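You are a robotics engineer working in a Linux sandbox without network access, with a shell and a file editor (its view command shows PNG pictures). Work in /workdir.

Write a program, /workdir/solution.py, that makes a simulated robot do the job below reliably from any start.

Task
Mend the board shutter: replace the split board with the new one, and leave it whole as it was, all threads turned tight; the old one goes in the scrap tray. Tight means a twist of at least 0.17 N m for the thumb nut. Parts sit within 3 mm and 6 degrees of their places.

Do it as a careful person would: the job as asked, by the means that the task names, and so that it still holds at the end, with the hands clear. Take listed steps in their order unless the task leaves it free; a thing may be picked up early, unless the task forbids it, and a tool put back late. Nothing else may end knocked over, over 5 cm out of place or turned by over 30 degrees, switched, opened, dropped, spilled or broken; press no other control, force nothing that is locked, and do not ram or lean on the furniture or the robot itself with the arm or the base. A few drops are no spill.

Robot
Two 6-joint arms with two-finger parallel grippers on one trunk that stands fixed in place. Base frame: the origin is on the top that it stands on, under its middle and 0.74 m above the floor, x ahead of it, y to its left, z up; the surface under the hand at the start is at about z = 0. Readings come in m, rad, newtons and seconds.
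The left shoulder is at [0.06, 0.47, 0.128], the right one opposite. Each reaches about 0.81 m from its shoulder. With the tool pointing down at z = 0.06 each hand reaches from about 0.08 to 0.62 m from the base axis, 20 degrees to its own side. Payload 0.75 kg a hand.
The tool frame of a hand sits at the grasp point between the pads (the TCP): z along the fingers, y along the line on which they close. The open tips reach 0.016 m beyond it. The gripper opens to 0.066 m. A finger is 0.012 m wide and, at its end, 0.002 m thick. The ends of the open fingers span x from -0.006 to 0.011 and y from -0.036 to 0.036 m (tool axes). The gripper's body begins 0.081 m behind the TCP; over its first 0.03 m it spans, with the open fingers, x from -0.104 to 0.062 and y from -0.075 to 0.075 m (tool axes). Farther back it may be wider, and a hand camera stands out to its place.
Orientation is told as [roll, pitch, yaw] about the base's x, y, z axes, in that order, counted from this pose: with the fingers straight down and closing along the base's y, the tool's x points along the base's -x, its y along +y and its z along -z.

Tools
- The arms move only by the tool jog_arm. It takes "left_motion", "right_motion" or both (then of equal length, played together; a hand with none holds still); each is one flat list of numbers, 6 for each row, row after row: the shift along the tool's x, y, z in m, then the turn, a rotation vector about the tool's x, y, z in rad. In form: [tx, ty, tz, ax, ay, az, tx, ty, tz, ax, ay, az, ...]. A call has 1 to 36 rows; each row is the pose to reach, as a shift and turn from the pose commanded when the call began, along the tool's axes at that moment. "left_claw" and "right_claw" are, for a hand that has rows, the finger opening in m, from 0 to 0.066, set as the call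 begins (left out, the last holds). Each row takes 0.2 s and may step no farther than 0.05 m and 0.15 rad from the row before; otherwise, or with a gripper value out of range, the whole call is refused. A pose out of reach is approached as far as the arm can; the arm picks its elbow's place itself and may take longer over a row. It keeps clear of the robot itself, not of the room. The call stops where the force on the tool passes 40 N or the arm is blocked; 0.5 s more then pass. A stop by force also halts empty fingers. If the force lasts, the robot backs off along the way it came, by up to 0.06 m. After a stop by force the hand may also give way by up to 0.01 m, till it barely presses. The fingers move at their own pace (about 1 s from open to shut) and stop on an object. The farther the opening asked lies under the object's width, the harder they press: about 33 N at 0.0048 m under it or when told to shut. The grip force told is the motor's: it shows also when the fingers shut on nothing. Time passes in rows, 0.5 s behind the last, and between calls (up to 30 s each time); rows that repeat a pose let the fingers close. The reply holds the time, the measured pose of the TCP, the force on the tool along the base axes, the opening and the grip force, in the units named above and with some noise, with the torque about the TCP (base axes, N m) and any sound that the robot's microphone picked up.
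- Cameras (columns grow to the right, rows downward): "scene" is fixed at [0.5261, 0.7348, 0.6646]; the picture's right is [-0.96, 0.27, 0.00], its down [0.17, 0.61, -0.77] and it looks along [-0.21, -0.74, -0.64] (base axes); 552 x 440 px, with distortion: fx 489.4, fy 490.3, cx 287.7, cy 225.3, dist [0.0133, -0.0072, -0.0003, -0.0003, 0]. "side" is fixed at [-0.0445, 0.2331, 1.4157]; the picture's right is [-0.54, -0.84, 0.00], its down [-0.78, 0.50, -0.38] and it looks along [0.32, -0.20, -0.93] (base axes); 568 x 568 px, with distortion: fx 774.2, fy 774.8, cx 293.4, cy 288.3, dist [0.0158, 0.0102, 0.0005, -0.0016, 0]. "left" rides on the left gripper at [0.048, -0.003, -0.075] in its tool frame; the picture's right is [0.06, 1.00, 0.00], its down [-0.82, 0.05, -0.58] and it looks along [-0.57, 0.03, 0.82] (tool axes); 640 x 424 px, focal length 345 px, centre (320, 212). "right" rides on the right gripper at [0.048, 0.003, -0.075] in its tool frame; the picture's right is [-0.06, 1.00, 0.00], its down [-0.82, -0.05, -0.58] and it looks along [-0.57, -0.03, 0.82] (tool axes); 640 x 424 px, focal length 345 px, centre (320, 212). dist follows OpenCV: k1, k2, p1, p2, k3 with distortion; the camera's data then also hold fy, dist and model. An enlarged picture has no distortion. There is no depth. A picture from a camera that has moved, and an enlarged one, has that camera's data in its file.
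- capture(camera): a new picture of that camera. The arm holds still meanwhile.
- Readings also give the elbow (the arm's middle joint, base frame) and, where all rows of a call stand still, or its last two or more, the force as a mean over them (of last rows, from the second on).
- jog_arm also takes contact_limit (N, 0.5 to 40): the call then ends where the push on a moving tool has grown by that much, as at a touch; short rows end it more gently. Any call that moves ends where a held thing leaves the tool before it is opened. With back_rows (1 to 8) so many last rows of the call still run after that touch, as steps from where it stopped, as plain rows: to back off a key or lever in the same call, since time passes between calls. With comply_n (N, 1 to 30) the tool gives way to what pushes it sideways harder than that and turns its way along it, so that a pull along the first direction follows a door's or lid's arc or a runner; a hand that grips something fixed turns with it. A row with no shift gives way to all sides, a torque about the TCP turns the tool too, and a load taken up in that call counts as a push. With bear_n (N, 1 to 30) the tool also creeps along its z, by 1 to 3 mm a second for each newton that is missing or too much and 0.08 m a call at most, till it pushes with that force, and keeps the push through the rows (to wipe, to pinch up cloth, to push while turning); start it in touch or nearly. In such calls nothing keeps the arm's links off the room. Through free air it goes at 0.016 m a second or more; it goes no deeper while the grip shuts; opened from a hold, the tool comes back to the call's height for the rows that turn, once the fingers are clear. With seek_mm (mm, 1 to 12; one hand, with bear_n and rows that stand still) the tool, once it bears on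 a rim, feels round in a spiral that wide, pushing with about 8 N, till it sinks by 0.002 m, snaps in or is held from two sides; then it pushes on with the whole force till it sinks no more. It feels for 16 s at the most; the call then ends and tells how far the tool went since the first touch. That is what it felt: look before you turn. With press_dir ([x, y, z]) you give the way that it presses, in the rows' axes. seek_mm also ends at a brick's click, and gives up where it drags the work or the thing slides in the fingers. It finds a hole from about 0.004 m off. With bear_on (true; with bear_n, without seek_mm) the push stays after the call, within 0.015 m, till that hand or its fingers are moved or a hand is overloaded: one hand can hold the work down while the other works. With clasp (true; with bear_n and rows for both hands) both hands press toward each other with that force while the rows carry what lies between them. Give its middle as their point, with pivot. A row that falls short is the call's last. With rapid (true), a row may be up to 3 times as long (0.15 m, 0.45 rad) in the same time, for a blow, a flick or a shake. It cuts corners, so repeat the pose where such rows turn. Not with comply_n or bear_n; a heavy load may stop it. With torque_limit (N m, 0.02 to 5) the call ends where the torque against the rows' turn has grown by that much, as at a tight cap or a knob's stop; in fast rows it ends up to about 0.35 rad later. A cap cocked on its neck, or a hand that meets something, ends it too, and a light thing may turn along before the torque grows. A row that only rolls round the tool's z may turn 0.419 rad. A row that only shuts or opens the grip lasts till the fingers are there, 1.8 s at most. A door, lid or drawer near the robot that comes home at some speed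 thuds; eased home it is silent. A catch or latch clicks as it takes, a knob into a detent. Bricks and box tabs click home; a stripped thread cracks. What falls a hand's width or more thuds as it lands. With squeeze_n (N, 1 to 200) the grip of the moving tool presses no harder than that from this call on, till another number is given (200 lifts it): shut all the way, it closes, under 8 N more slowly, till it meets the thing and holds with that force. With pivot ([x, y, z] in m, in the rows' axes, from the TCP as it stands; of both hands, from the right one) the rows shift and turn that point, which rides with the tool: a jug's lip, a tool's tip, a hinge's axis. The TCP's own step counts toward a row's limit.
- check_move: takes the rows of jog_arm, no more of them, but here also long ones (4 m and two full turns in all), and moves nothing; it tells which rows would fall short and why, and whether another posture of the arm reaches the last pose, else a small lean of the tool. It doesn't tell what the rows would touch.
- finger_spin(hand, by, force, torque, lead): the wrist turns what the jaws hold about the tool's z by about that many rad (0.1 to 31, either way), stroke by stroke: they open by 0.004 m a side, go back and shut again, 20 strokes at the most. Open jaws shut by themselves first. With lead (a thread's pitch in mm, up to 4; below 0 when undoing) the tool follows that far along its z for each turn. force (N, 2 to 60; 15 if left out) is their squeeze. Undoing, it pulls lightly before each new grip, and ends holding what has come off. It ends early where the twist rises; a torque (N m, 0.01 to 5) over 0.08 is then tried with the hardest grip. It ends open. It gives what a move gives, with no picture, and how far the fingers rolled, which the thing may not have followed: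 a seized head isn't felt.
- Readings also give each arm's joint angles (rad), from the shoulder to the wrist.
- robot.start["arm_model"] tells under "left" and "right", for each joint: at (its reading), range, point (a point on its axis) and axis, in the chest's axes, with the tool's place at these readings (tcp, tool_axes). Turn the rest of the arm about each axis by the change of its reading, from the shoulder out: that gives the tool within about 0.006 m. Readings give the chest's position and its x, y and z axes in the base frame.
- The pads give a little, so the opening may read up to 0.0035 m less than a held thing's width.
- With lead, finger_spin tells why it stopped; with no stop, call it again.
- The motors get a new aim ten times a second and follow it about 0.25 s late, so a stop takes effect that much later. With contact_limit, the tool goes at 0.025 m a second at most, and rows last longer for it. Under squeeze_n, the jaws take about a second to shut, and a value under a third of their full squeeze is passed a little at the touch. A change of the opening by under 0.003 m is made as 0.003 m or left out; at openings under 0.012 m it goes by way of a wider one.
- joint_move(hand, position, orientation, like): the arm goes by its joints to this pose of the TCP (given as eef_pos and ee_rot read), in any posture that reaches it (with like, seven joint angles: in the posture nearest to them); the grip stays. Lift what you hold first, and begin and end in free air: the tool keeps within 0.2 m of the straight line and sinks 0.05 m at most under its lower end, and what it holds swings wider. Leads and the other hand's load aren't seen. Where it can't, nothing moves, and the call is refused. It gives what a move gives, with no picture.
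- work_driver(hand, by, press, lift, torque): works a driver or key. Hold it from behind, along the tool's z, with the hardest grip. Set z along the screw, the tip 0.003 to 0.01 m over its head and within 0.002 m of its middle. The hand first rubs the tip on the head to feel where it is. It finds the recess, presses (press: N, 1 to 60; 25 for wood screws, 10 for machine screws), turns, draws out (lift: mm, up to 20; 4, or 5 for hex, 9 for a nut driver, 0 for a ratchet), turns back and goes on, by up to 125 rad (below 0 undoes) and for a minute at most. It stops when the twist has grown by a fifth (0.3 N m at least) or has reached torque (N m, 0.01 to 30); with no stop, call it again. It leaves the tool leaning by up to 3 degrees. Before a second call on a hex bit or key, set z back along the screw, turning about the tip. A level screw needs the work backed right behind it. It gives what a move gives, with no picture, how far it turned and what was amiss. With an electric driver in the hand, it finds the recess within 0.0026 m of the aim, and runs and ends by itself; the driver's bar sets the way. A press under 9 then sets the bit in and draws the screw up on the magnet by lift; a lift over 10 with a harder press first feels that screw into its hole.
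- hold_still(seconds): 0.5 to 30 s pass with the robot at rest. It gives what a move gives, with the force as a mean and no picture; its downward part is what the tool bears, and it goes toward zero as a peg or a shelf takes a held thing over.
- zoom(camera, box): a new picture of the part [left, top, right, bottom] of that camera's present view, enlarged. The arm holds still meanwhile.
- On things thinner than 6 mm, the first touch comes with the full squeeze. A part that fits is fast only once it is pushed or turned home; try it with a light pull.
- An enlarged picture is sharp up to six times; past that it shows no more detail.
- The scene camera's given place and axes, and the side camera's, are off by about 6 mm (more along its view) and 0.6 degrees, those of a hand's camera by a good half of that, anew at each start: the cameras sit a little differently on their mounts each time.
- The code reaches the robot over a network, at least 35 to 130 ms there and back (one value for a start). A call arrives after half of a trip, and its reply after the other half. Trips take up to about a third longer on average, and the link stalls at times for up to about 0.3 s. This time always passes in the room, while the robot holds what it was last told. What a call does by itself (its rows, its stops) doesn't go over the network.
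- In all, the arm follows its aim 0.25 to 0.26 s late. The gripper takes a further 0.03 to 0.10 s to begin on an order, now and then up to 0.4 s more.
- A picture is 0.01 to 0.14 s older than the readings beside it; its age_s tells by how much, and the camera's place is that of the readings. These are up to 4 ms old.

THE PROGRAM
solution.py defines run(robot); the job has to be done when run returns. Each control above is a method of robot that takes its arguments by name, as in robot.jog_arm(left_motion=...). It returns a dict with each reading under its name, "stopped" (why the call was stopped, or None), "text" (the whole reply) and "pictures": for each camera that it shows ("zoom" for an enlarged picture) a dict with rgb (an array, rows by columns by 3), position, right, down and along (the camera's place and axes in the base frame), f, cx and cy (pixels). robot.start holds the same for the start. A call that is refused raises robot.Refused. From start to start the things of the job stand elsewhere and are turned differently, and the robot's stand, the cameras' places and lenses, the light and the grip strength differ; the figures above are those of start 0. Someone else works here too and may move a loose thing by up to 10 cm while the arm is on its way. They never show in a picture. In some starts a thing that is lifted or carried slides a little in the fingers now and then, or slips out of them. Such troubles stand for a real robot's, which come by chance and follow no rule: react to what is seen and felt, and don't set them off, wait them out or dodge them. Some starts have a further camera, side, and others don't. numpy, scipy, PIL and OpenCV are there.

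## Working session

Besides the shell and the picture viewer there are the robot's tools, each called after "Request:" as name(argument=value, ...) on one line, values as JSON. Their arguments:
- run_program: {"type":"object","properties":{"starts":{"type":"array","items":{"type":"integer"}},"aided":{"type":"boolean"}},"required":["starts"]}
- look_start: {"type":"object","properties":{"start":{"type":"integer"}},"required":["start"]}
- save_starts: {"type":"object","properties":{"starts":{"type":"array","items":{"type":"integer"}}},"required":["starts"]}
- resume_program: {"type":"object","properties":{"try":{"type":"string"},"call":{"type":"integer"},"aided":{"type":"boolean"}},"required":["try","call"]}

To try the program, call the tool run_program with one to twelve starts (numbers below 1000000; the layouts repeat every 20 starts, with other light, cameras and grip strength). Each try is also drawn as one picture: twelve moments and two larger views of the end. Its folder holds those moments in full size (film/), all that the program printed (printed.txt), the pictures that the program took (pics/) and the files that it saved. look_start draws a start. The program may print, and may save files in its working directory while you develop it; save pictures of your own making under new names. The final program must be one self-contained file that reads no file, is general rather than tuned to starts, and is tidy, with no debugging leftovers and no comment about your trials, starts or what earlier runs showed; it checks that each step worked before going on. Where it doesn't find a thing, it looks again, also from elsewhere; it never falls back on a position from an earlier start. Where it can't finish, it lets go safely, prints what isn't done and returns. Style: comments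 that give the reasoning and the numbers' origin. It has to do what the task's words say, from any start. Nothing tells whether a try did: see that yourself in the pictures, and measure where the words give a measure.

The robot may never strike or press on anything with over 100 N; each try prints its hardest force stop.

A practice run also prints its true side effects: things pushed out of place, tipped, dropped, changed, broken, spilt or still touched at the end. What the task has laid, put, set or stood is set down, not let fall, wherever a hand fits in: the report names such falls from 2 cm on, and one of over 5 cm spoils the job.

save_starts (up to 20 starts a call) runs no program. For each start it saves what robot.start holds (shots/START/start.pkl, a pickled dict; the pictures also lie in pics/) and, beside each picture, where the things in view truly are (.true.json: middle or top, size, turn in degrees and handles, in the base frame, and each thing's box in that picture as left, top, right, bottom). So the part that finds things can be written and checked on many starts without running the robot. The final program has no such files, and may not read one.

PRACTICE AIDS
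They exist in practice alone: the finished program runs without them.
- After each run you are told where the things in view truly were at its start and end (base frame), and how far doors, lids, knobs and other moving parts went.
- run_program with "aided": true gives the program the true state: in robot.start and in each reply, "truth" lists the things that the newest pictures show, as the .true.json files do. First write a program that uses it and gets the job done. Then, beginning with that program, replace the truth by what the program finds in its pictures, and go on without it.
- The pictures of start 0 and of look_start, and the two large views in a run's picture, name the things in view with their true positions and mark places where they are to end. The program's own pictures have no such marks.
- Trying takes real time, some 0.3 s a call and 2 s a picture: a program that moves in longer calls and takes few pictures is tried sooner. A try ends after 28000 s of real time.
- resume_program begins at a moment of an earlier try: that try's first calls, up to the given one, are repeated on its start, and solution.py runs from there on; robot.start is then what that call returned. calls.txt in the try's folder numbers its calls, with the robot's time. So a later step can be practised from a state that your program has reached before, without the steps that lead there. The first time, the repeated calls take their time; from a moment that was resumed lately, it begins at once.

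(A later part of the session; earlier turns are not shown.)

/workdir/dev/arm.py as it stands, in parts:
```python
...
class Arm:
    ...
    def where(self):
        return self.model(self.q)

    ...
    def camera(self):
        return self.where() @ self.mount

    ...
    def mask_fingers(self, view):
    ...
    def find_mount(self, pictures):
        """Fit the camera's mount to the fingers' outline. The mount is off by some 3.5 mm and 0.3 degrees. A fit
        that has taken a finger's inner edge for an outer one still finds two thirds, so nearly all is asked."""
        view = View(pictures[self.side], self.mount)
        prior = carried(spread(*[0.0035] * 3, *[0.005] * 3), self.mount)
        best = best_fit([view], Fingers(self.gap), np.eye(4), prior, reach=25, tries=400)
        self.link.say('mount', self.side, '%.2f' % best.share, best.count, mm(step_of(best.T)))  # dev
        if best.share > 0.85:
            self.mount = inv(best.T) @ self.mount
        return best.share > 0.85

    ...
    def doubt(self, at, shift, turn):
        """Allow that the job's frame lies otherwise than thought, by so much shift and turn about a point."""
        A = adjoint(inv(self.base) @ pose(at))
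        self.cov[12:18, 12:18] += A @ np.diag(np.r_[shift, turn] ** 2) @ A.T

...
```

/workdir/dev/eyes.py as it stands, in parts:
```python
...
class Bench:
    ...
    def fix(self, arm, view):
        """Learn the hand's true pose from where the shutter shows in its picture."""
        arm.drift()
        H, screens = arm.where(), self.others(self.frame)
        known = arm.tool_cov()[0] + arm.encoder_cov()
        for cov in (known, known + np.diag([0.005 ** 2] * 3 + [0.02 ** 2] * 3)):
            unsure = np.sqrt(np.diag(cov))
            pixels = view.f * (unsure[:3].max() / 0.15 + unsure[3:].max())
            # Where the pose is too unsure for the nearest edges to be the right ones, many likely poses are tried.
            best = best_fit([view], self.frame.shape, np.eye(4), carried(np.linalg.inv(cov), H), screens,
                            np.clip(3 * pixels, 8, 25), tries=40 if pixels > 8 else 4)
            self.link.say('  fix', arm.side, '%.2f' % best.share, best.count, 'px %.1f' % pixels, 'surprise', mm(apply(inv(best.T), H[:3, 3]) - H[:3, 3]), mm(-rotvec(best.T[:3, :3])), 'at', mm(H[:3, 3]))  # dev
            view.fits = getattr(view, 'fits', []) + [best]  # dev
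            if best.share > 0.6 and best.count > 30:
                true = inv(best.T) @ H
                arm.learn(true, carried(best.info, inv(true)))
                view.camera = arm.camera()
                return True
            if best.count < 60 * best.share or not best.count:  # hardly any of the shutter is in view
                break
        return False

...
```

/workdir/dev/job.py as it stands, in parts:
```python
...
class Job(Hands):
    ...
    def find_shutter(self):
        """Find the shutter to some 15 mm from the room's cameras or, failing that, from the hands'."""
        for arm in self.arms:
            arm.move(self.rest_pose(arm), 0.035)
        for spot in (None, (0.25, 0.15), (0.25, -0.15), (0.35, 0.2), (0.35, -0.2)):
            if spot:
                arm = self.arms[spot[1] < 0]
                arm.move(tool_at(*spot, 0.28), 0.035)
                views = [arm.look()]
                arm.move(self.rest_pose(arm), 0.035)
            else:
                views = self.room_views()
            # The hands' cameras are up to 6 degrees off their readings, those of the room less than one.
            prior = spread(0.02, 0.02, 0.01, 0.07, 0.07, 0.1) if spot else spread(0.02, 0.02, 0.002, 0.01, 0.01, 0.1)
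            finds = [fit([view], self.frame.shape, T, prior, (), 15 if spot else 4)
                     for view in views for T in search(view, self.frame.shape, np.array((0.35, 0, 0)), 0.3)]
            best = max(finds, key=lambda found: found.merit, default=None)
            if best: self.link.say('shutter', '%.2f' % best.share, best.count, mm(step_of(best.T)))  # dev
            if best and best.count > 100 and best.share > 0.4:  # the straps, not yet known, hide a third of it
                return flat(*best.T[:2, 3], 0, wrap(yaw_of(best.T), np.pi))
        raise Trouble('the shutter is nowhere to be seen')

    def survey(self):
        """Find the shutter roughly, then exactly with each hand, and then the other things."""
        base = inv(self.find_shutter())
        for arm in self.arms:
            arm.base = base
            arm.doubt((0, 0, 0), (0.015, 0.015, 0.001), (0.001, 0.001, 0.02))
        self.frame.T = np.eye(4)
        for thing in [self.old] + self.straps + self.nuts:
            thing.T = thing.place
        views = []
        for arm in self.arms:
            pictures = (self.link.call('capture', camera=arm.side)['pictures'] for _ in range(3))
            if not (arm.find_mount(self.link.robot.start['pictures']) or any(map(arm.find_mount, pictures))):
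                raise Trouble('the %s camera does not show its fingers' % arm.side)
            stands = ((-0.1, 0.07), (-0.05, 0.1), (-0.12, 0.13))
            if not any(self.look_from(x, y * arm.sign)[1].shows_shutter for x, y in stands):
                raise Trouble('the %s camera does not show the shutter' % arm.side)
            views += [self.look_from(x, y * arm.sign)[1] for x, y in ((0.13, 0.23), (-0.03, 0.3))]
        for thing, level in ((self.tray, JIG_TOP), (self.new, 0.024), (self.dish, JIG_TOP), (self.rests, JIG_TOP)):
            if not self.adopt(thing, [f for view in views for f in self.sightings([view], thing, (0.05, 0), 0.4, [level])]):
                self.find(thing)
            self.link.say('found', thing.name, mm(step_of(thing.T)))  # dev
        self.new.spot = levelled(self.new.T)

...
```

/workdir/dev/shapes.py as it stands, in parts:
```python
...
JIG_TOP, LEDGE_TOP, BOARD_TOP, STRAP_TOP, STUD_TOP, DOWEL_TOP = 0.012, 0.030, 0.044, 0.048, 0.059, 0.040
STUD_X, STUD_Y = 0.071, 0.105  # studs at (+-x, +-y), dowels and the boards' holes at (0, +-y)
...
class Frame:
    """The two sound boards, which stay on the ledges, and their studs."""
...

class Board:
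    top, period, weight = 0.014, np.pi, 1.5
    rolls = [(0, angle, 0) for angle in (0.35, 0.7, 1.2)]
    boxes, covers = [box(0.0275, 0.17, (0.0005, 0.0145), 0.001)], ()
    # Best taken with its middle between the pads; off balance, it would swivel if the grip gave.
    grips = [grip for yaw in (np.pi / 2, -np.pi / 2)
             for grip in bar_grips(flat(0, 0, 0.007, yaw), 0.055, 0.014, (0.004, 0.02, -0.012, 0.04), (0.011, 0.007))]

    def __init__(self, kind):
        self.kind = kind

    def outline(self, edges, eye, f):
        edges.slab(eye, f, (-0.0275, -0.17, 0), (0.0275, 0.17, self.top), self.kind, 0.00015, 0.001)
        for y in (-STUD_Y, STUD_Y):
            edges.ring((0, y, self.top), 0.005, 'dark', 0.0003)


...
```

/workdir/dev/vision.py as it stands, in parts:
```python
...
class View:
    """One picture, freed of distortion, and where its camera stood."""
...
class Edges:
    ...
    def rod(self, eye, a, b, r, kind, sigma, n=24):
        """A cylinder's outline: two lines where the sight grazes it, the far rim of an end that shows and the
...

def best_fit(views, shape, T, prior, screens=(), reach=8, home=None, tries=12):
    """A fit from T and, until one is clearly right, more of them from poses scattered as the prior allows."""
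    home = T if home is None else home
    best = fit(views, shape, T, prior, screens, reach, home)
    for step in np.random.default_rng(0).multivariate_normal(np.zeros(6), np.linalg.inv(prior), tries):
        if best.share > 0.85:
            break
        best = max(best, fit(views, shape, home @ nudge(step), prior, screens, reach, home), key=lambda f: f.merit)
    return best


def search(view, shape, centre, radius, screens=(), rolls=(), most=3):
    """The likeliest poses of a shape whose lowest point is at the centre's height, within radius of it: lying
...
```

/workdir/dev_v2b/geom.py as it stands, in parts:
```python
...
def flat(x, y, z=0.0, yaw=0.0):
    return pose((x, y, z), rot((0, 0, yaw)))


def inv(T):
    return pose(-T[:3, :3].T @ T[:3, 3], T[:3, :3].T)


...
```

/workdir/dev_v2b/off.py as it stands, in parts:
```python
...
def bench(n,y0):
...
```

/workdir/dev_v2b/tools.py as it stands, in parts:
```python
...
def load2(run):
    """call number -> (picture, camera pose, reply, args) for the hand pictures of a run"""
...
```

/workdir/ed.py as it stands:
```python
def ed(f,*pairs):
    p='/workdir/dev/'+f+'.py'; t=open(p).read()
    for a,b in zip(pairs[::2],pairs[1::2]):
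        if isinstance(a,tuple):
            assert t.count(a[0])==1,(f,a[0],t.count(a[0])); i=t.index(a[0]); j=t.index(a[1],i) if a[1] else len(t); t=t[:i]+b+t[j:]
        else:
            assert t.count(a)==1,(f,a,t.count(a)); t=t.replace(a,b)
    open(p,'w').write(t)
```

```bash
cd /workdir; grep -h " shutter " runs/0[12][4590]_*/out.txt | grep -v "=====" | cut -c1-90 | head -20; cat > /tmp/a.py <<'E'
from ed import ed
ed('vision',
'''def best_fit(views, shape, T, prior, screens=(), reach=8, home=None, tries=12):
    """A fit from T and, until one is clearly right, more''','''def best_fit(views, shape, T, prior, screens=(), reach=8, home=None, tries=12, enough=0.85):
    """A fit from T and, until one finds enough, more''',
"if best.share > 0.85:","if best.share > enough:")
ed('arm',"reach=25, tries=400)","reach=25, tries=200, enough=0.95)")
ed('eyes',"tries=40 if pixels > 8 else 4)","tries=int(20 + 2 * pixels) if pixels > 8 else 4)")
ed('job',"(0.015, 0.015, 0.001), (0.001, 0.001, 0.02))","(0.02, 0.02, 0.001), (0.001, 0.001, 0.02))","to some 15 mm","to some 20 mm")
from dev.off import *
import dev.arm; dev.arm.mm=mm
import os
res=[]
for run in ['019_start%d'%n for n in range(13,25)]+['020_start25','020_start26']:
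    n=int(run.split('start')[1]); D,log=load2(run)
    y0=-0.005 if 'board shutter middle [0.3, -0.005' in '' else None
    L=open(f'runs/{run}/out.txt').read(); import re
    y0=float(re.search(r'shutter \S+ \d+ \[ *\S+ +(\S+)',L)[1]); y0=-0.005 if y0>-32 else -0.055
    for side in (0,1):
        name=('left','right')[side]
        i=min(j for j in D if D[j][3]['camera']==name); p,C,r,k=D[i]
        row=[]
        for off in ((0.0,0.05),(0,-0.05),(0.035,0.035),(-0.035,-0.035)):
            job=bench(n,y0); job.link.say=lambda *a:None; a=job.arms[side]
            for t in (job.tray,job.dish,job.rests,job.new): t.T=None
            job.link.last.update(r); a.mount=inv(r['tool'])@C
            a.base=inv(flat(0.3+off[0],y0+off[1])); a.doubt((0,0,0),(0.02,0.02,0.001),(0.001,0.001,0.02))
            v=a.mask_fingers(View(p,a.camera())); t0=time.time(); ok=job.fix(a,v)
            row.append('%s%.0f'%('' if ok else 'NO',np.linalg.norm((a.where()-r['tool'])[:3,3])*1e3))
        print(run,name,row,'%.1f'%(time.time()-t0))
E
python3 - < /tmp/a.py
```

```text
4 t6 shutter 0.54 291 [309.4 -27.6 -10.1  -7.9  -1.2   0.4]
4 t6 shutter 0.71 385 [  304.5   -12.9    -9.1    -0.7    -8.3 -3139.8]
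4 t6 shutter 0.84 456 [301.9 -54.  -10.9  -0.7   1.    2.2]
4 t6 shutter 0.64 228 [ 312.3  -70.6   -9.3   -0.2   29.9 3138.1]
4 t7 shutter 0.80 284 [  315.3   -54.    -10.1     8.9     0.4 -3140. ]
4 t6 shutter 0.80 437 [ 304.3  -46.3   -9.2   -8.5    6.4 3137.7]
4 t6 shutter 0.53 288 [315.8 -65.4 -10.   -2.7  -2.8   2.7]
4 t6 shutter 0.80 370 [329.7 -66.5 -10.  -21.9   4.1   2.3]
4 t6 shutter 0.79 278 [  307.6   -44.9    -9.3     2.7   -23.5 -3138.5]
4 t6 shutter 0.66 358 [305.4 -72.   -8.9 -14.7  -5.1  -8.3]
4 t6 shutter 0.85 321 [295.  -72.8 -10.  -14.5  -2.1   5.9]
4 t6 shutter 0.67 364 [305.1 -58.7  -9.6  -5.9   6.2   0.8]
4 t6 shutter 0.74 278 [  297.4   -72.    -10.    -10.8   -21.6 -3132.6]
4 t6 shutter 0.66 235 [292.2  -3.  -10.3  -5.2   2.2  -7.5]
4 t6 shutter 0.76 331 [ 294.8  -55.1   -8.3   -0.9  -22.9 3139.7]
4 t6 shutter 0.79 298 [294.3  -9.9 -10.   -5.7   0.3  -1.5]
4 t6 shutter 0.83 449 [297.7 -54.6 -10.6   0.7  -0.4  -6.7]
4 t6 shutter 0.77 337 [ 290.3  -63.2  -10.9    7.6   -7.  3121.8]
Still running in the background as job /tmp/bash_jobs.1000/132ee43c57e5 (pid 8053).
```

```bash
cd /workdir; cat /tmp/bash_jobs.1000/132ee43c57e5/rc 2>/dev/null; tail -n +19 /tmp/bash_jobs.1000/132ee43c57e5/stdout; cat /tmp/bash_jobs.1000/132ee43c57e5/stderr; ps aux | grep "python3 -" | head -3
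```

```text
0
019_start13 left ['NO61', '3', 'NO60', '0'] 0.5
019_start13 right ['2', '67', '2', '6'] 4.9
019_start14 left ['NO55', '78', '1', '75'] 0.3
019_start14 right ['3', '69', '2', '6'] 5.5
019_start15 left ['NO48', '79', '2', '77'] 0.2
019_start15 right ['4', 'NO45', '3', '3'] 5.2
019_start16 left ['73', '1', '9', '2'] 0.5
019_start16 right ['81', '6', '3', '7'] 0.2
019_start17 left ['NO50', '81', '1', '77'] 0.3
019_start17 right ['78', '6', '77', '9'] 0.2
019_start18 left ['NO51', '2', '4', '1'] 6.0
019_start18 right ['4', '3', '4', '5'] 0.3
019_start19 left ['NO56', '77', '4', '73'] 0.6
019_start19 right ['5', 'NO49', '5', '3'] 5.5
019_start20 left ['NO47', '78', '3', '3'] 5.2
019_start20 right ['3', 'NO49', '4', '2'] 5.2
019_start21 left ['NO54', '2', '4', '0'] 5.7
019_start21 right ['3', 'NO47', '3', '4'] 5.2
019_start22 left ['4', '80', '1', '1'] 5.2
019_start22 right ['79', '4', '4', '2'] 0.6
019_start23 left ['7', '80', '1', '77'] 0.6
019_start23 right ['4', 'NO53', '4', '3'] 5.6
019_start24 left ['5', '80', '1', '1'] 5.4
019_start24 right ['4', '66', '3', '3'] 0.3
020_start25 left ['NO58', '80', '1', '2'] 0.5
020_start25 right ['2', 'NO51', '2', '4'] 5.7
020_start26 left ['47', '3', '3', '75'] 0.7
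020_start26 right ['6', '5', '5', '2'] 6.5
agent     8204  0.0  0.0   4320  2648 ?        S    18:07   0:00 grep python3 -
```

```bash
cd /workdir; cat > /tmp/a.py <<'E'
from ed import ed
ed('shapes','''class Board:
''','''class NuttedFrame(Frame):
    """The same with the nuts on. While the hand's pose is still centimetres unsure, they keep a strap's edge from
    passing for the boards' ends."""

    def outline(self, edges, eye, f):
        super().outline(edges, eye, f)
        for x in (-STUD_X, STUD_X):
            for y in (-STUD_Y, STUD_Y):
                edges.rod(eye, (x, y, STRAP_TOP + 0.004), (x, y, STRAP_TOP + 0.0153), 0.0123, 'gold', 0.0005)


class Board:
''')
ed('job',
'''        self.frame.T = np.eye(4)
        for thing in [self.old] + self.straps + self.nuts:
''','''        self.frame.T, self.frame.shape = np.eye(4), NuttedFrame()
        for thing in [self.old] + self.straps:
''',
'''        for thing, level in ((self.tray''','''        self.frame.shape = Frame()
        for nut in self.nuts:
            nut.T = nut.place
        for thing, level in ((self.tray''')
ed('eyes',"np.clip(3 * pixels, 8, 25)","np.clip(3 * pixels, 8, 25) if pixels < 40 else 40")
E
python3 - < /tmp/a.py; cat > /tmp/b.py <<'E'
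from dev.off import *
import dev.arm; dev.arm.mm=mm
import os,sys,re
side=int(sys.argv[1])
for run in ['019_start%d'%n for n in range(13,25)]+['020_start25']:
    n=int(run.split('start')[1]); D,log=load2(run)
    L=open(f'runs/{run}/out.txt').read()
    y0=float(re.search(r'shutter \S+ \d+ \[ *\S+ +(\S+)',L)[1]); y0=-0.005 if y0>-32 else -0.055
    name=('left','right')[side]
    i=min(j for j in D if D[j][3]['camera']==name); p,C,r,k=D[i]
    row=[]; t0=time.time()
    for off in ((0,0),(0.0,0.05),(0,-0.05),(0.035,0.035),(-0.035,-0.035)):
        job=bench(n,y0); out=[]; job.link.say=lambda *a:out.append(a); a=job.arms[side]
        for t in [job.tray,job.dish,job.rests,job.new]+job.nuts: t.T=None
        job.frame.shape=NuttedFrame()
        job.link.last.update(r); a.mount=inv(r['tool'])@C
        a.base=inv(flat(0.3+off[0],y0+off[1])); a.doubt((0,0,0),(0.02,0.02,0.001),(0.001,0.001,0.02))
        v=a.mask_fingers(View(p,a.camera())); ok=job.fix(a,v)
        row.append('%s%.0f(%s)'%('' if ok else 'NO',np.linalg.norm((a.where()-r['tool'])[:3,3])*1e3,out[-1][2]))
    print(run,name,row,'%.1f'%(time.time()-t0),flush=True)
E
export OMP_NUM_THREADS=1 OPENBLAS_NUM_THREADS=1; (timeout 500 python3 - 0 < /tmp/b.py > /tmp/o0 2>&1 &); timeout 500 python3 - 1 < /tmp/b.py > /tmp/o1 2>&1; sleep 20; cat /tmp/o0 /tmp/o1
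```

```text
019_start13 left ['1(0.92)', '2(0.83)', '1(0.83)', '1(0.80)', '1(0.88)'] 35.7
019_start14 left ['2(0.94)', '1(0.82)', '2(0.83)', '2(0.84)', '2(0.86)'] 33.3
019_start15 left ['1(0.94)', '1(0.85)', '2(0.85)', '1(0.85)', '2(0.90)'] 23.9
019_start16 left ['3(0.94)', '4(0.84)', '2(0.85)', '3(0.86)', '2(0.88)'] 22.1
019_start17 left ['3(0.93)', '1(0.81)', '4(0.83)', '3(0.84)', '3(0.85)'] 43.1
019_start18 left ['1(0.91)', '2(0.80)', '1(0.83)', '1(0.86)', '0(0.85)'] 43.5
019_start19 left ['1(0.87)', '2(0.80)', '1(0.81)', '2(0.82)', '1(0.82)'] 49.6
019_start20 left ['2(0.95)', '1(0.82)', '3(0.84)', '2(0.84)', '3(0.86)'] 34.9
019_start13 right ['4(0.94)', '4(0.83)', '3(0.80)', '4(0.85)', '4(0.90)'] 31.1
019_start14 right ['1(0.94)', '1(0.85)', '1(0.84)', '1(0.86)', '0(0.86)'] 22.3
019_start15 right ['5(0.96)', '5(0.85)', '3(0.82)', '4(0.85)', '4(0.89)'] 22.8
019_start16 right ['6(0.92)', '6(0.85)', '5(0.86)', '6(0.84)', '4(0.91)'] 18.5
019_start17 right ['2(0.93)', '2(0.86)', '2(0.86)', '2(0.86)', '2(0.93)'] 2.9
019_start18 right ['6(0.88)', '6(0.83)', '5(0.85)', '6(0.85)', '5(0.91)'] 32.1
019_start19 right ['4(0.96)', '4(0.84)', '3(0.83)', '4(0.85)', '3(0.85)'] 37.5
019_start20 right ['3(0.96)', '3(0.85)', '2(0.83)', '4(0.84)', '3(0.87)'] 23.0
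019_start21 right ['4(0.97)', '6(0.86)', '4(0.85)', '4(0.85)', '4(0.88)'] 12.1
019_start22 right ['1(0.94)', '2(0.86)', '1(0.88)', '2(0.85)', '1(0.87)'] 1.4
019_start23 right ['2(0.96)', '3(0.85)', '2(0.84)', '3(0.88)', '2(0.87)'] 12.8
019_start24 right ['5(0.94)', '5(0.83)', '4(0.83)', '5(0.83)', '4(0.87)'] 32.2
020_start25 right ['3(0.92)', '3(0.83)', '2(0.84)', '3(0.87)', '3(0.86)'] 21.8
```

```bash
cd /workdir; pkill -f "python3 - 0"; ./mk dev
```

```text
1691 lines dev
```

Request:
run_program(starts=[26,102,130,141,27,28,29,30,31,32,33,34])

```text
start 26: the program ran to its end; ended at 1132 s after 498 calls; force stops 0; side effects: none; picture: runs/024_start26/film.png
truly, at the start (base frame, m): new board middle [0.471, -0.275, 0.031], turned -90.0 degrees; strap hinge middle [0.289, 0.05, 0.053], turned -90.0 degrees; strap hinge middle [0.289, -0.16, 0.053], turned -90.0 degrees; thumb nut middle [0.229, 0.05, 0.056], turned -90.0 degrees; thumb nut middle [0.371, 0.05, 0.056], turned -90.0 degrees; thumb nut middle [0.229, -0.16, 0.056], turned -90.0 degrees; thumb nut middle [0.371, -0.16, 0.056], turned -90.0 degrees; split board middle [0.3, -0.055, 0.037], turned -90.0 degrees; scrap top [0.47, 0.18, 0.016], turned -90.0 degrees; board shutter middle [0.3, -0.055, 0.036], turned -90.0 degrees; repair jig board middle [0.346, -0.055, 0.012], turned -90.0 degrees; nut dish middle [0.3, -0.365, 0.019], turned -90.0 degrees; scrap tray middle [0.47, 0.18, 0.027], turned -90.0 degrees; leaflet middle [0.626, -0.055, 0.133], turned -90.0 degrees
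truly, at the end (base frame, m): new board middle [0.298, -0.056, 0.037], turned -90.0 degrees; strap hinge middle [0.288, 0.049, 0.053], turned -90.0 degrees; strap hinge middle [0.288, -0.16, 0.053], turned -90.0 degrees; thumb nut middle [0.228, 0.049, 0.056], turned -124.0 degrees; thumb nut middle [0.37, 0.049, 0.056], turned -128.0 degrees; thumb nut middle [0.228, -0.161, 0.056], turned -127.0 degrees; thumb nut middle [0.37, -0.161, 0.056], turned -125.0 degrees; split board middle [0.47, 0.18, 0.023], turned -90.0 degrees; scrap top [0.47, 0.18, 0.016], turned -90.0 degrees; nut dish middle [0.3, -0.365, 0.019], turned -90.0 degrees; scrap tray middle [0.47, 0.18, 0.027], turned -90.0 degrees; board shutter middle [0.299, -0.056, 0.036], turned -90.0 degrees; repair jig board middle [0.346, -0.055, 0.012], turned -90.0 degrees
done at 1132.1

start 102: the program ran to its end; ended at 1191 s after 544 calls; force stops 0; side effects: none; picture: runs/024_start102/film.png
truly, at the start (base frame, m): new board middle [0.471, -0.225, 0.031], turned -90.0 degrees; strap hinge middle [0.289, 0.1, 0.053], turned -90.0 degrees; strap hinge middle [0.289, -0.11, 0.053], turned -90.0 degrees; thumb nut middle [0.229, 0.1, 0.056], turned -90.0 degrees; thumb nut middle [0.371, 0.1, 0.056], turned -90.0 degrees; thumb nut middle [0.229, -0.11, 0.056], turned -90.0 degrees; thumb nut middle [0.371, -0.11, 0.056], turned -90.0 degrees; split board middle [0.3, -0.005, 0.037], turned -90.0 degrees; scrap top [0.47, 0.23, 0.016], turned -90.0 degrees; board shutter middle [0.3, -0.005, 0.036], turned -90.0 degrees; repair jig board middle [0.346, -0.005, 0.012], turned -90.0 degrees; nut dish middle [0.3, -0.315, 0.019], turned -90.0 degrees; scrap tray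 middle [0.47, 0.23, 0.027], turned -90.0 degrees; leaflet middle [0.626, -0.005, 0.133], turned -90.0 degrees
truly, at the end (base frame, m): new board middle [0.3, -0.005, 0.037], turned -90.0 degrees; strap hinge middle [0.288, 0.099, 0.053], turned -90.0 degrees; strap hinge middle [0.288, -0.111, 0.053], turned -90.0 degrees; thumb nut middle [0.229, 0.099, 0.056], turned -125.0 degrees; thumb nut middle [0.371, 0.099, 0.056], turned -126.0 degrees; thumb nut middle [0.228, -0.111, 0.056], turned -125.0 degrees; thumb nut middle [0.37, -0.111, 0.056], turned -126.0 degrees; split board middle [0.471, 0.232, 0.023], turned -90.0 degrees; scrap top [0.47, 0.23, 0.016], turned -90.0 degrees; nut dish middle [0.3, -0.315, 0.019], turned -90.0 degrees; scrap tray middle [0.47, 0.23, 0.027], turned -90.0 degrees; paint caddy middle [0.311, 0.805, 0.036], turned -90.0 degrees
done at 1191.3

start 130: the program ran to its end; ended at 1476 s after 690 calls; force stops 0; side effects: none; picture: runs/024_start130/film.png
truly, at the start (base frame, m): new board middle [0.471, -0.275, 0.031], turned -90.0 degrees; strap hinge middle [0.289, 0.05, 0.053], turned -90.0 degrees; strap hinge middle [0.289, -0.16, 0.053], turned -90.0 degrees; thumb nut middle [0.229, 0.05, 0.056], turned -90.0 degrees; thumb nut middle [0.371, 0.05, 0.056], turned -90.0 degrees; thumb nut middle [0.229, -0.16, 0.056], turned -90.0 degrees; thumb nut middle [0.371, -0.16, 0.056], turned -90.0 degrees; split board middle [0.3, -0.055, 0.037], turned -90.0 degrees; scrap top [0.47, 0.18, 0.016], turned -90.0 degrees; nut dish middle [0.3, -0.365, 0.019], turned -90.0 degrees; board shutter middle [0.3, -0.055, 0.036], turned -90.0 degrees; scrap tray middle [0.47, 0.18, 0.027],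 turned -90.0 degrees; repair jig board middle [0.346, -0.055, 0.012], turned -90.0 degrees; leaflet middle [0.626, -0.055, 0.133], turned -90.0 degrees
truly, at the end (base frame, m): new board middle [0.299, -0.054, 0.037], turned -90.0 degrees; strap hinge middle [0.289, 0.05, 0.053], turned -90.0 degrees; strap hinge middle [0.288, -0.159, 0.053], turned -90.0 degrees; thumb nut middle [0.229, 0.051, 0.056], turned -125.0 degrees; thumb nut middle [0.371, 0.05, 0.056], turned -126.0 degrees; thumb nut middle [0.228, -0.159, 0.056], turned -127.0 degrees; thumb nut middle [0.37, -0.16, 0.056], turned -124.0 degrees; split board middle [0.472, 0.182, 0.023], turned -91.0 degrees; scrap top [0.472, 0.18, 0.016], turned -90.0 degrees; nut dish middle [0.3, -0.365, 0.019], turned -90.0 degrees; roller sleeve middle [0.327, 0.682, 0.056], turned -90.0 degrees; blue tester pot middle [0.181, 0.682, 0.034], turned 0.0 degrees; purple edging tape middle [0.254, 0.715, 0.018], turned -90.0 degrees; roller sleeve middle [0.327, 0.755, 0.056], turned -90.0 degrees; sanding sponge middle [0.181, 0.755, 0.044], turned -180.0 degrees; paint caddy middle [0.311, 0.755, 0.036], turned -90.0 degrees
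done at 1476.0

start 141: the program ran to its end; ended at 1132 s after 519 calls; force stops 0; side effects: none; picture: runs/024_start141/film.png
truly, at the start (base frame, m): new board middle [0.471, -0.275, 0.031], turned -90.0 degrees; strap hinge middle [0.289, 0.05, 0.053], turned -90.0 degrees; strap hinge middle [0.289, -0.16, 0.053], turned -90.0 degrees; thumb nut middle [0.229, 0.05, 0.056], turned -90.0 degrees; thumb nut middle [0.371, 0.05, 0.056], turned -90.0 degrees; thumb nut middle [0.229, -0.16, 0.056], turned -90.0 degrees; thumb nut middle [0.371, -0.16, 0.056], turned -90.0 degrees; split board middle [0.3, -0.055, 0.037], turned -90.0 degrees; scrap top [0.47, 0.18, 0.016], turned -90.0 degrees; board shutter middle [0.3, -0.055, 0.036], turned -90.0 degrees; repair jig board middle [0.346, -0.055, 0.012], turned -90.0 degrees; scrap tray middle [0.47, 0.18, 0.027], turned -90.0 degrees; nut dish middle [0.3, -0.365, 0.019], turned -90.0 degrees; leaflet middle [0.629, -0.092, 0.133], turned -91.0 degrees
truly, at the end (base frame, m): new board middle [0.299, -0.055, 0.037], turned -90.0 degrees; strap hinge middle [0.288, 0.05, 0.053], turned -90.0 degrees; strap hinge middle [0.288, -0.161, 0.053], turned -90.0 degrees; thumb nut middle [0.229, 0.049, 0.056], turned -126.0 degrees; thumb nut middle [0.371, 0.049, 0.056], turned -125.0 degrees; thumb nut middle [0.228, -0.161, 0.056], turned -128.0 degrees; thumb nut middle [0.37, -0.161, 0.056], turned -124.0 degrees; split board middle [0.471, 0.179, 0.023], turned -90.0 degrees; scrap top [0.47, 0.18, 0.016], turned -90.0 degrees; nut dish middle [0.3, -0.365, 0.019], turned -90.0 degrees; roller sleeve middle [0.327, 0.682, 0.056], turned -90.0 degrees; paint caddy middle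 [0.311, 0.755, 0.036], turned -90.0 degrees; scrap tray middle [0.47, 0.18, 0.027], turned -90.0 degrees; board shutter middle [0.299, -0.056, 0.036], turned -90.0 degrees; repair jig board middle [0.346, -0.055, 0.012], turned -90.0 degrees
done at 1132.0

start 27: the program ran to its end; ended at 1178 s after 534 calls; force stops 0; side effects: none; picture: runs/024_start27/film.png
truly, at the start (base frame, m): new board middle [0.471, -0.275, 0.031], turned -90.0 degrees; strap hinge middle [0.289, 0.05, 0.053], turned -90.0 degrees; strap hinge middle [0.289, -0.16, 0.053], turned -90.0 degrees; thumb nut middle [0.229, 0.05, 0.056], turned -90.0 degrees; thumb nut middle [0.371, 0.05, 0.056], turned -90.0 degrees; thumb nut middle [0.229, -0.16, 0.056], turned -90.0 degrees; thumb nut middle [0.371, -0.16, 0.056], turned -90.0 degrees; split board middle [0.3, -0.055, 0.037], turned -90.0 degrees; scrap top [0.47, 0.18, 0.016], turned -90.0 degrees; board shutter middle [0.3, -0.055, 0.036], turned -90.0 degrees; repair jig board middle [0.346, -0.055, 0.012], turned -90.0 degrees; scrap tray middle [0.47, 0.18, 0.027], turned -90.0 degrees; nut dish middle [0.3, -0.365, 0.019], turned -90.0 degrees; leaflet middle [0.626, -0.055, 0.133], turned -90.0 degrees
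truly, at the end (base frame, m): new board middle [0.3, -0.056, 0.037], turned -91.0 degrees; strap hinge middle [0.289, 0.051, 0.053], turned -91.0 degrees; strap hinge middle [0.289, -0.159, 0.053], turned -90.0 degrees; thumb nut middle [0.23, 0.05, 0.056], turned -125.0 degrees; thumb nut middle [0.372, 0.05, 0.056], turned -124.0 degrees; thumb nut middle [0.228, -0.16, 0.056], turned -126.0 degrees; thumb nut middle [0.37, -0.16, 0.056], turned -125.0 degrees; split board middle [0.471, 0.179, 0.023], turned -90.0 degrees; scrap top [0.47, 0.18, 0.016], turned -90.0 degrees; nut dish middle [0.3, -0.365, 0.019], turned -90.0 degrees; scrap tray middle [0.47, 0.18, 0.027], turned -90.0 degrees; board shutter middle [0.3, -0.055, 0.036], turned -90.0 degrees; repair jig board middle [0.346, -0.055, 0.012], turned -90.0 degrees
done at 1178.2

start 28: the program ran to its end; ended at 1137 s after 522 calls; force stops 0; side effects: none; picture: runs/024_start28/film.png
truly, at the start (base frame, m): new board middle [0.471, -0.275, 0.031], turned -90.0 degrees; strap hinge middle [0.289, 0.05, 0.053], turned -90.0 degrees; strap hinge middle [0.289, -0.16, 0.053], turned -90.0 degrees; thumb nut middle [0.229, 0.05, 0.056], turned -90.0 degrees; thumb nut middle [0.371, 0.05, 0.056], turned -90.0 degrees; thumb nut middle [0.229, -0.16, 0.056], turned -90.0 degrees; thumb nut middle [0.371, -0.16, 0.056], turned -90.0 degrees; split board middle [0.3, -0.055, 0.037], turned -90.0 degrees; scrap top [0.47, 0.18, 0.016], turned -90.0 degrees; board shutter middle [0.3, -0.055, 0.036], turned -90.0 degrees; repair jig board middle [0.346, -0.055, 0.012], turned -90.0 degrees; nut dish middle [0.3, -0.365, 0.019], turned -90.0 degrees; scrap tray middle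 [0.47, 0.18, 0.027], turned -90.0 degrees; leaflet middle [0.626, -0.055, 0.133], turned -90.0 degrees
truly, at the end (base frame, m): new board middle [0.301, -0.055, 0.037], turned -90.0 degrees; strap hinge middle [0.289, 0.049, 0.053], turned -90.0 degrees; strap hinge middle [0.289, -0.161, 0.053], turned -90.0 degrees; thumb nut middle [0.23, 0.05, 0.056], turned -127.0 degrees; thumb nut middle [0.372, 0.049, 0.056], turned -125.0 degrees; thumb nut middle [0.228, -0.16, 0.056], turned -126.0 degrees; thumb nut middle [0.37, -0.161, 0.056], turned -124.0 degrees; split board middle [0.473, 0.182, 0.023], turned -90.0 degrees; scrap top [0.471, 0.18, 0.016], turned -90.0 degrees; nut dish middle [0.3, -0.365, 0.019], turned -90.0 degrees; scrap tray middle [0.471, 0.18, 0.027], turned -90.0 degrees; board shutter middle [0.3, -0.056, 0.036], turned -90.0 degrees; repair jig board middle [0.346, -0.055, 0.012], turned -90.0 degrees
done at 1137.0

start 29: the program ran to its end; ended at 1197 s after 578 calls; force stops 0; side effects: none; picture: runs/024_start29/film.png
truly, at the start (base frame, m): new board middle [0.471, -0.275, 0.031], turned -90.0 degrees; strap hinge middle [0.289, 0.05, 0.053], turned -90.0 degrees; strap hinge middle [0.289, -0.16, 0.053], turned -90.0 degrees; thumb nut middle [0.229, 0.05, 0.056], turned -90.0 degrees; thumb nut middle [0.371, 0.05, 0.056], turned -90.0 degrees; thumb nut middle [0.229, -0.16, 0.056], turned -90.0 degrees; thumb nut middle [0.371, -0.16, 0.056], turned -90.0 degrees; split board middle [0.3, -0.055, 0.037], turned -90.0 degrees; scrap top [0.47, 0.18, 0.016], turned -90.0 degrees; board shutter middle [0.3, -0.055, 0.036], turned -90.0 degrees; repair jig board middle [0.346, -0.055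, 0.012], turned -90.0 degrees; scrap tray middle [0.47, 0.18, 0.027], turned -90.0 degrees; nut dish middle [0.3, -0.365, 0.019], turned -90.0 degrees; leaflet middle [0.626, -0.055, 0.133], turned -90.0 degrees
truly, at the end (base frame, m): new board middle [0.3, -0.055, 0.037], turned -90.0 degrees; strap hinge middle [0.289, 0.049, 0.053], turned -90.0 degrees; strap hinge middle [0.288, -0.161, 0.053], turned -90.0 degrees; thumb nut middle [0.228, 0.049, 0.056], turned 130.0 degrees; thumb nut middle [0.37, 0.049, 0.056], turned -139.0 degrees; thumb nut middle [0.228, -0.161, 0.056], turned -125.0 degrees; thumb nut middle [0.37, -0.161, 0.056], turned -124.0 degrees; split board middle [0.472, 0.18, 0.023], turned -90.0 degrees; scrap top [0.47, 0.18, 0.016], turned -90.0 degrees; nut dish middle [0.3, -0.365, 0.019], turned -90.0 degrees; scrap tray middle [0.47, 0.18, 0.027], turned -90.0 degrees; board shutter middle [0.299, -0.056, 0.036], turned -90.0 degrees; repair jig board middle [0.346, -0.055, 0.012], turned -90.0 degrees
done at 1196.9

start 30: the program ran to its end; ended at 1192 s after 551 calls; force stops 0; side effects: none; picture: runs/024_start30/film.png
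truly, at the start (base frame, m): new board middle [0.471, -0.275, 0.031], turned -90.0 degrees; strap hinge middle [0.289, 0.05, 0.053], turned -90.0 degrees; strap hinge middle [0.289, -0.16, 0.053], turned -90.0 degrees; thumb nut middle [0.229, 0.05, 0.056], turned -90.0 degrees; thumb nut middle [0.371, 0.05, 0.056], turned -90.0 degrees; thumb nut middle [0.229, -0.16, 0.056], turned -90.0 degrees; thumb nut middle [0.371, -0.16, 0.056], turned -90.0 degrees; split board middle [0.3, -0.055, 0.037], turned -90.0 degrees; scrap top [0.47, 0.18, 0.016], turned -90.0 degrees; board shutter middle [0.3, -0.055, 0.036], turned -90.0 degrees; repair jig board middle [0.346, -0.055, 0.012], turned -90.0 degrees; nut dish middle [0.3, -0.365, 0.019], turned -90.0 degrees; scrap tray middle [0.47, 0.18, 0.027], turned -90.0 degrees; leaflet middle [0.626, -0.055, 0.133], turned -90.0 degrees
truly, at the end (base frame, m): new board middle [0.3, -0.054, 0.037], turned -90.0 degrees; strap hinge middle [0.288, 0.049, 0.053], turned -90.0 degrees; strap hinge middle [0.289, -0.16, 0.053], turned -90.0 degrees; thumb nut middle [0.229, 0.05, 0.056], turned -126.0 degrees; thumb nut middle [0.371, 0.05, 0.056], turned -128.0 degrees; thumb nut middle [0.228, -0.16, 0.056], turned -130.0 degrees; thumb nut middle [0.37, -0.16, 0.056], turned -124.0 degrees; split board middle [0.47, 0.181, 0.023], turned -90.0 degrees; scrap top [0.47, 0.18, 0.016], turned -90.0 degrees; nut dish middle [0.3, -0.365, 0.019], turned -90.0 degrees; scrap tray middle [0.47, 0.18, 0.027], turned -90.0 degrees; paint caddy middle [0.311, 0.755, 0.036], turned -90.0 degrees; board shutter middle [0.3, -0.055, 0.036], turned -90.0 degrees; repair jig board middle [0.346, -0.055, 0.012], turned -90.0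 degrees
done at 1192.3

start 31: the program ran to its end; ended at 1181 s after 550 calls; force stops 0; side effects: none; picture: runs/024_start31/film.png
truly, at the start (base frame, m): new board middle [0.471, -0.275, 0.031], turned -90.0 degrees; strap hinge middle [0.289, 0.05, 0.053], turned -90.0 degrees; strap hinge middle [0.289, -0.16, 0.053], turned -90.0 degrees; thumb nut middle [0.229, 0.05, 0.056], turned -90.0 degrees; thumb nut middle [0.371, 0.05, 0.056], turned -90.0 degrees; thumb nut middle [0.229, -0.16, 0.056], turned -90.0 degrees; thumb nut middle [0.371, -0.16, 0.056], turned -90.0 degrees; split board middle [0.3, -0.055, 0.037], turned -90.0 degrees; scrap top [0.47, 0.18, 0.016], turned -90.0 degrees; board shutter middle [0.3, -0.055, 0.036], turned -90.0 degrees; repair jig board middle [0.346, -0.055, 0.012], turned -90.0 degrees; nut dish middle [0.3, -0.365, 0.019], turned -90.0 degrees; scrap tray middle [0.47, 0.18, 0.027], turned -90.0 degrees; leaflet middle [0.626, -0.055, 0.133], turned -90.0 degrees
truly, at the end (base frame, m): new board middle [0.3, -0.056, 0.037], turned -90.0 degrees; strap hinge middle [0.288, 0.048, 0.053], turned -90.0 degrees; strap hinge middle [0.287, -0.161, 0.053], turned -90.0 degrees; thumb nut middle [0.228, 0.049, 0.056], turned -131.0 degrees; thumb nut middle [0.37, 0.049, 0.056], turned -127.0 degrees; thumb nut middle [0.228, -0.161, 0.056], turned -125.0 degrees; thumb nut middle [0.37, -0.161, 0.056], turned -126.0 degrees; split board middle [0.473, 0.18, 0.023], turned -90.0 degrees; scrap top [0.47, 0.18, 0.016], turned -90.0 degrees; nut dish middle [0.3, -0.365, 0.019], turned -90.0 degrees; paint caddy middle [0.311, 0.755, 0.036], turned -90.0 degrees; scrap tray middle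 [0.47, 0.18, 0.027], turned -90.0 degrees; board shutter middle [0.299, -0.056, 0.036], turned -90.0 degrees; repair jig board middle [0.346, -0.055, 0.012], turned -90.0 degrees
done at 1181.2

start 32: the program ran to its end; ended at 1191 s after 548 calls; force stops 0; side effects: none; picture: runs/024_start32/film.png
truly, at the start (base frame, m): new board middle [0.471, -0.275, 0.031], turned -90.0 degrees; strap hinge middle [0.289, 0.05, 0.053], turned -90.0 degrees; strap hinge middle [0.289, -0.16, 0.053], turned -90.0 degrees; thumb nut middle [0.229, 0.05, 0.056], turned -90.0 degrees; thumb nut middle [0.371, 0.05, 0.056], turned -90.0 degrees; thumb nut middle [0.229, -0.16, 0.056], turned -90.0 degrees; thumb nut middle [0.371, -0.16, 0.056], turned -90.0 degrees; split board middle [0.3, -0.055, 0.037], turned -90.0 degrees; scrap top [0.47, 0.18, 0.016], turned -90.0 degrees; board shutter middle [0.3, -0.055, 0.036], turned -90.0 degrees; nut dish middle [0.3, -0.365, 0.019], turned -90.0 degrees; repair jig board middle [0.346, -0.055, 0.012], turned -90.0 degrees; scrap tray middle [0.47, 0.18, 0.027], turned -90.0 degrees; leaflet middle [0.626, -0.055, 0.133], turned -90.0 degrees
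truly, at the end (base frame, m): new board middle [0.301, -0.054, 0.037], turned -90.0 degrees; strap hinge middle [0.289, 0.049, 0.053], turned -90.0 degrees; strap hinge middle [0.288, -0.16, 0.053], turned -90.0 degrees; thumb nut middle [0.23, 0.05, 0.056], turned -126.0 degrees; thumb nut middle [0.372, 0.05, 0.056], turned -125.0 degrees; thumb nut middle [0.229, -0.16, 0.056], turned -126.0 degrees; thumb nut middle [0.371, -0.16, 0.056], turned -127.0 degrees; split board middle [0.472, 0.182, 0.023], turned -90.0 degrees; scrap top [0.47, 0.18, 0.016], turned -90.0 degrees; nut dish middle [0.3, -0.365, 0.019], turned -90.0 degrees; scrap tray middle [0.47, 0.18, 0.027], turned -90.0 degrees; board shutter middle [0.3, -0.055, 0.036], turned -90.0 degrees; repair jig board middle [0.346, -0.055, 0.012], turned -90.0 degrees
done at 1191.2

start 33: the program ran to its end; ended at 553 s after 227 calls; force stops 0; side effects: none; picture: runs/024_start33/film.png
truly, at the start (base frame, m): new board middle [0.471, -0.275, 0.031], turned -90.0 degrees; strap hinge middle [0.289, 0.05, 0.053], turned -90.0 degrees; strap hinge middle [0.289, -0.16, 0.053], turned -90.0 degrees; thumb nut middle [0.229, 0.05, 0.056], turned -90.0 degrees; thumb nut middle [0.371, 0.05, 0.056], turned -90.0 degrees; thumb nut middle [0.229, -0.16, 0.056], turned -90.0 degrees; thumb nut middle [0.371, -0.16, 0.056], turned -90.0 degrees; split board middle [0.3, -0.055, 0.037], turned -90.0 degrees; scrap top [0.47, 0.18, 0.016], turned -90.0 degrees; board shutter middle [0.3, -0.055, 0.036], turned -90.0 degrees; repair jig board middle [0.346, -0.055, 0.012], turned -90.0 degrees; scrap tray middle [0.47, 0.18, 0.027], turned -90.0 degrees; nut dish middle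 [0.3, -0.365, 0.019], turned -90.0 degrees; leaflet middle [0.626, -0.055, 0.133], turned -90.0 degrees
truly, at the end (base frame, m): new board middle [0.471, -0.275, 0.031], turned -90.0 degrees; strap hinge middle [0.287, 0.169, 0.026], turned -91.0 degrees; strap hinge middle [0.289, -0.16, 0.053], turned -90.0 degrees; thumb nut middle [0.228, 0.006, 0.052], turned -115.0 degrees; thumb nut middle [0.37, 0.006, 0.052], turned -113.0 degrees; thumb nut middle [0.229, -0.114, 0.052], turned -113.0 degrees; thumb nut middle [0.371, -0.113, 0.052], turned -112.0 degrees; split board middle [0.3, -0.055, 0.037], turned -90.0 degrees; scrap top [0.47, 0.18, 0.016], turned -90.0 degrees; nut dish middle [0.3, -0.365, 0.019], turned -90.0 degrees; scrap tray middle [0.47, 0.18, 0.027], turned -90.0 degrees
FAILED take off the left strap Trouble('the strap rests is nowhere to be seen')

start 34: the program ran to its end; ended at 1163 s after 548 calls; force stops 0; side effects: none; picture: runs/024_start34/film.png
truly, at the start (base frame, m): new board middle [0.471, -0.275, 0.031], turned -90.0 degrees; strap hinge middle [0.289, 0.05, 0.053], turned -90.0 degrees; strap hinge middle [0.289, -0.16, 0.053], turned -90.0 degrees; thumb nut middle [0.229, 0.05, 0.056], turned -90.0 degrees; thumb nut middle [0.371, 0.05, 0.056], turned -90.0 degrees; thumb nut middle [0.229, -0.16, 0.056], turned -90.0 degrees; thumb nut middle [0.371, -0.16, 0.056], turned -90.0 degrees; split board middle [0.3, -0.055, 0.037], turned -90.0 degrees; scrap top [0.47, 0.18, 0.016], turned -90.0 degrees; board shutter middle [0.3, -0.055, 0.036], turned -90.0 degrees; nut dish middle [0.3, -0.365, 0.019], turned -90.0 degrees; scrap tray middle [0.47, 0.18, 0.027], turned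 -90.0 degrees; repair jig board middle [0.346, -0.055, 0.012], turned -90.0 degrees; leaflet middle [0.626, -0.055, 0.133], turned -90.0 degrees
truly, at the end (base frame, m): new board middle [0.3, -0.056, 0.037], turned -90.0 degrees; strap hinge middle [0.29, 0.049, 0.053], turned -90.0 degrees; strap hinge middle [0.288, -0.159, 0.053], turned -90.0 degrees; thumb nut middle [0.23, 0.051, 0.056], turned -129.0 degrees; thumb nut middle [0.372, 0.05, 0.056], turned -134.0 degrees; thumb nut middle [0.228, -0.159, 0.056], turned -129.0 degrees; thumb nut middle [0.37, -0.16, 0.056], turned -127.0 degrees; split board middle [0.47, 0.18, 0.023], turned -90.0 degrees; scrap top [0.47, 0.18, 0.016], turned -90.0 degrees; nut dish middle [0.3, -0.365, 0.019], turned -90.0 degrees; scrap tray middle [0.47, 0.18, 0.027], turned -90.0 degrees; board shutter middle [0.3, -0.055, 0.036], turned -90.0 degrees; repair jig board middle [0.346, -0.055, 0.012], turned -90.0 degrees
done at 1162.9
```

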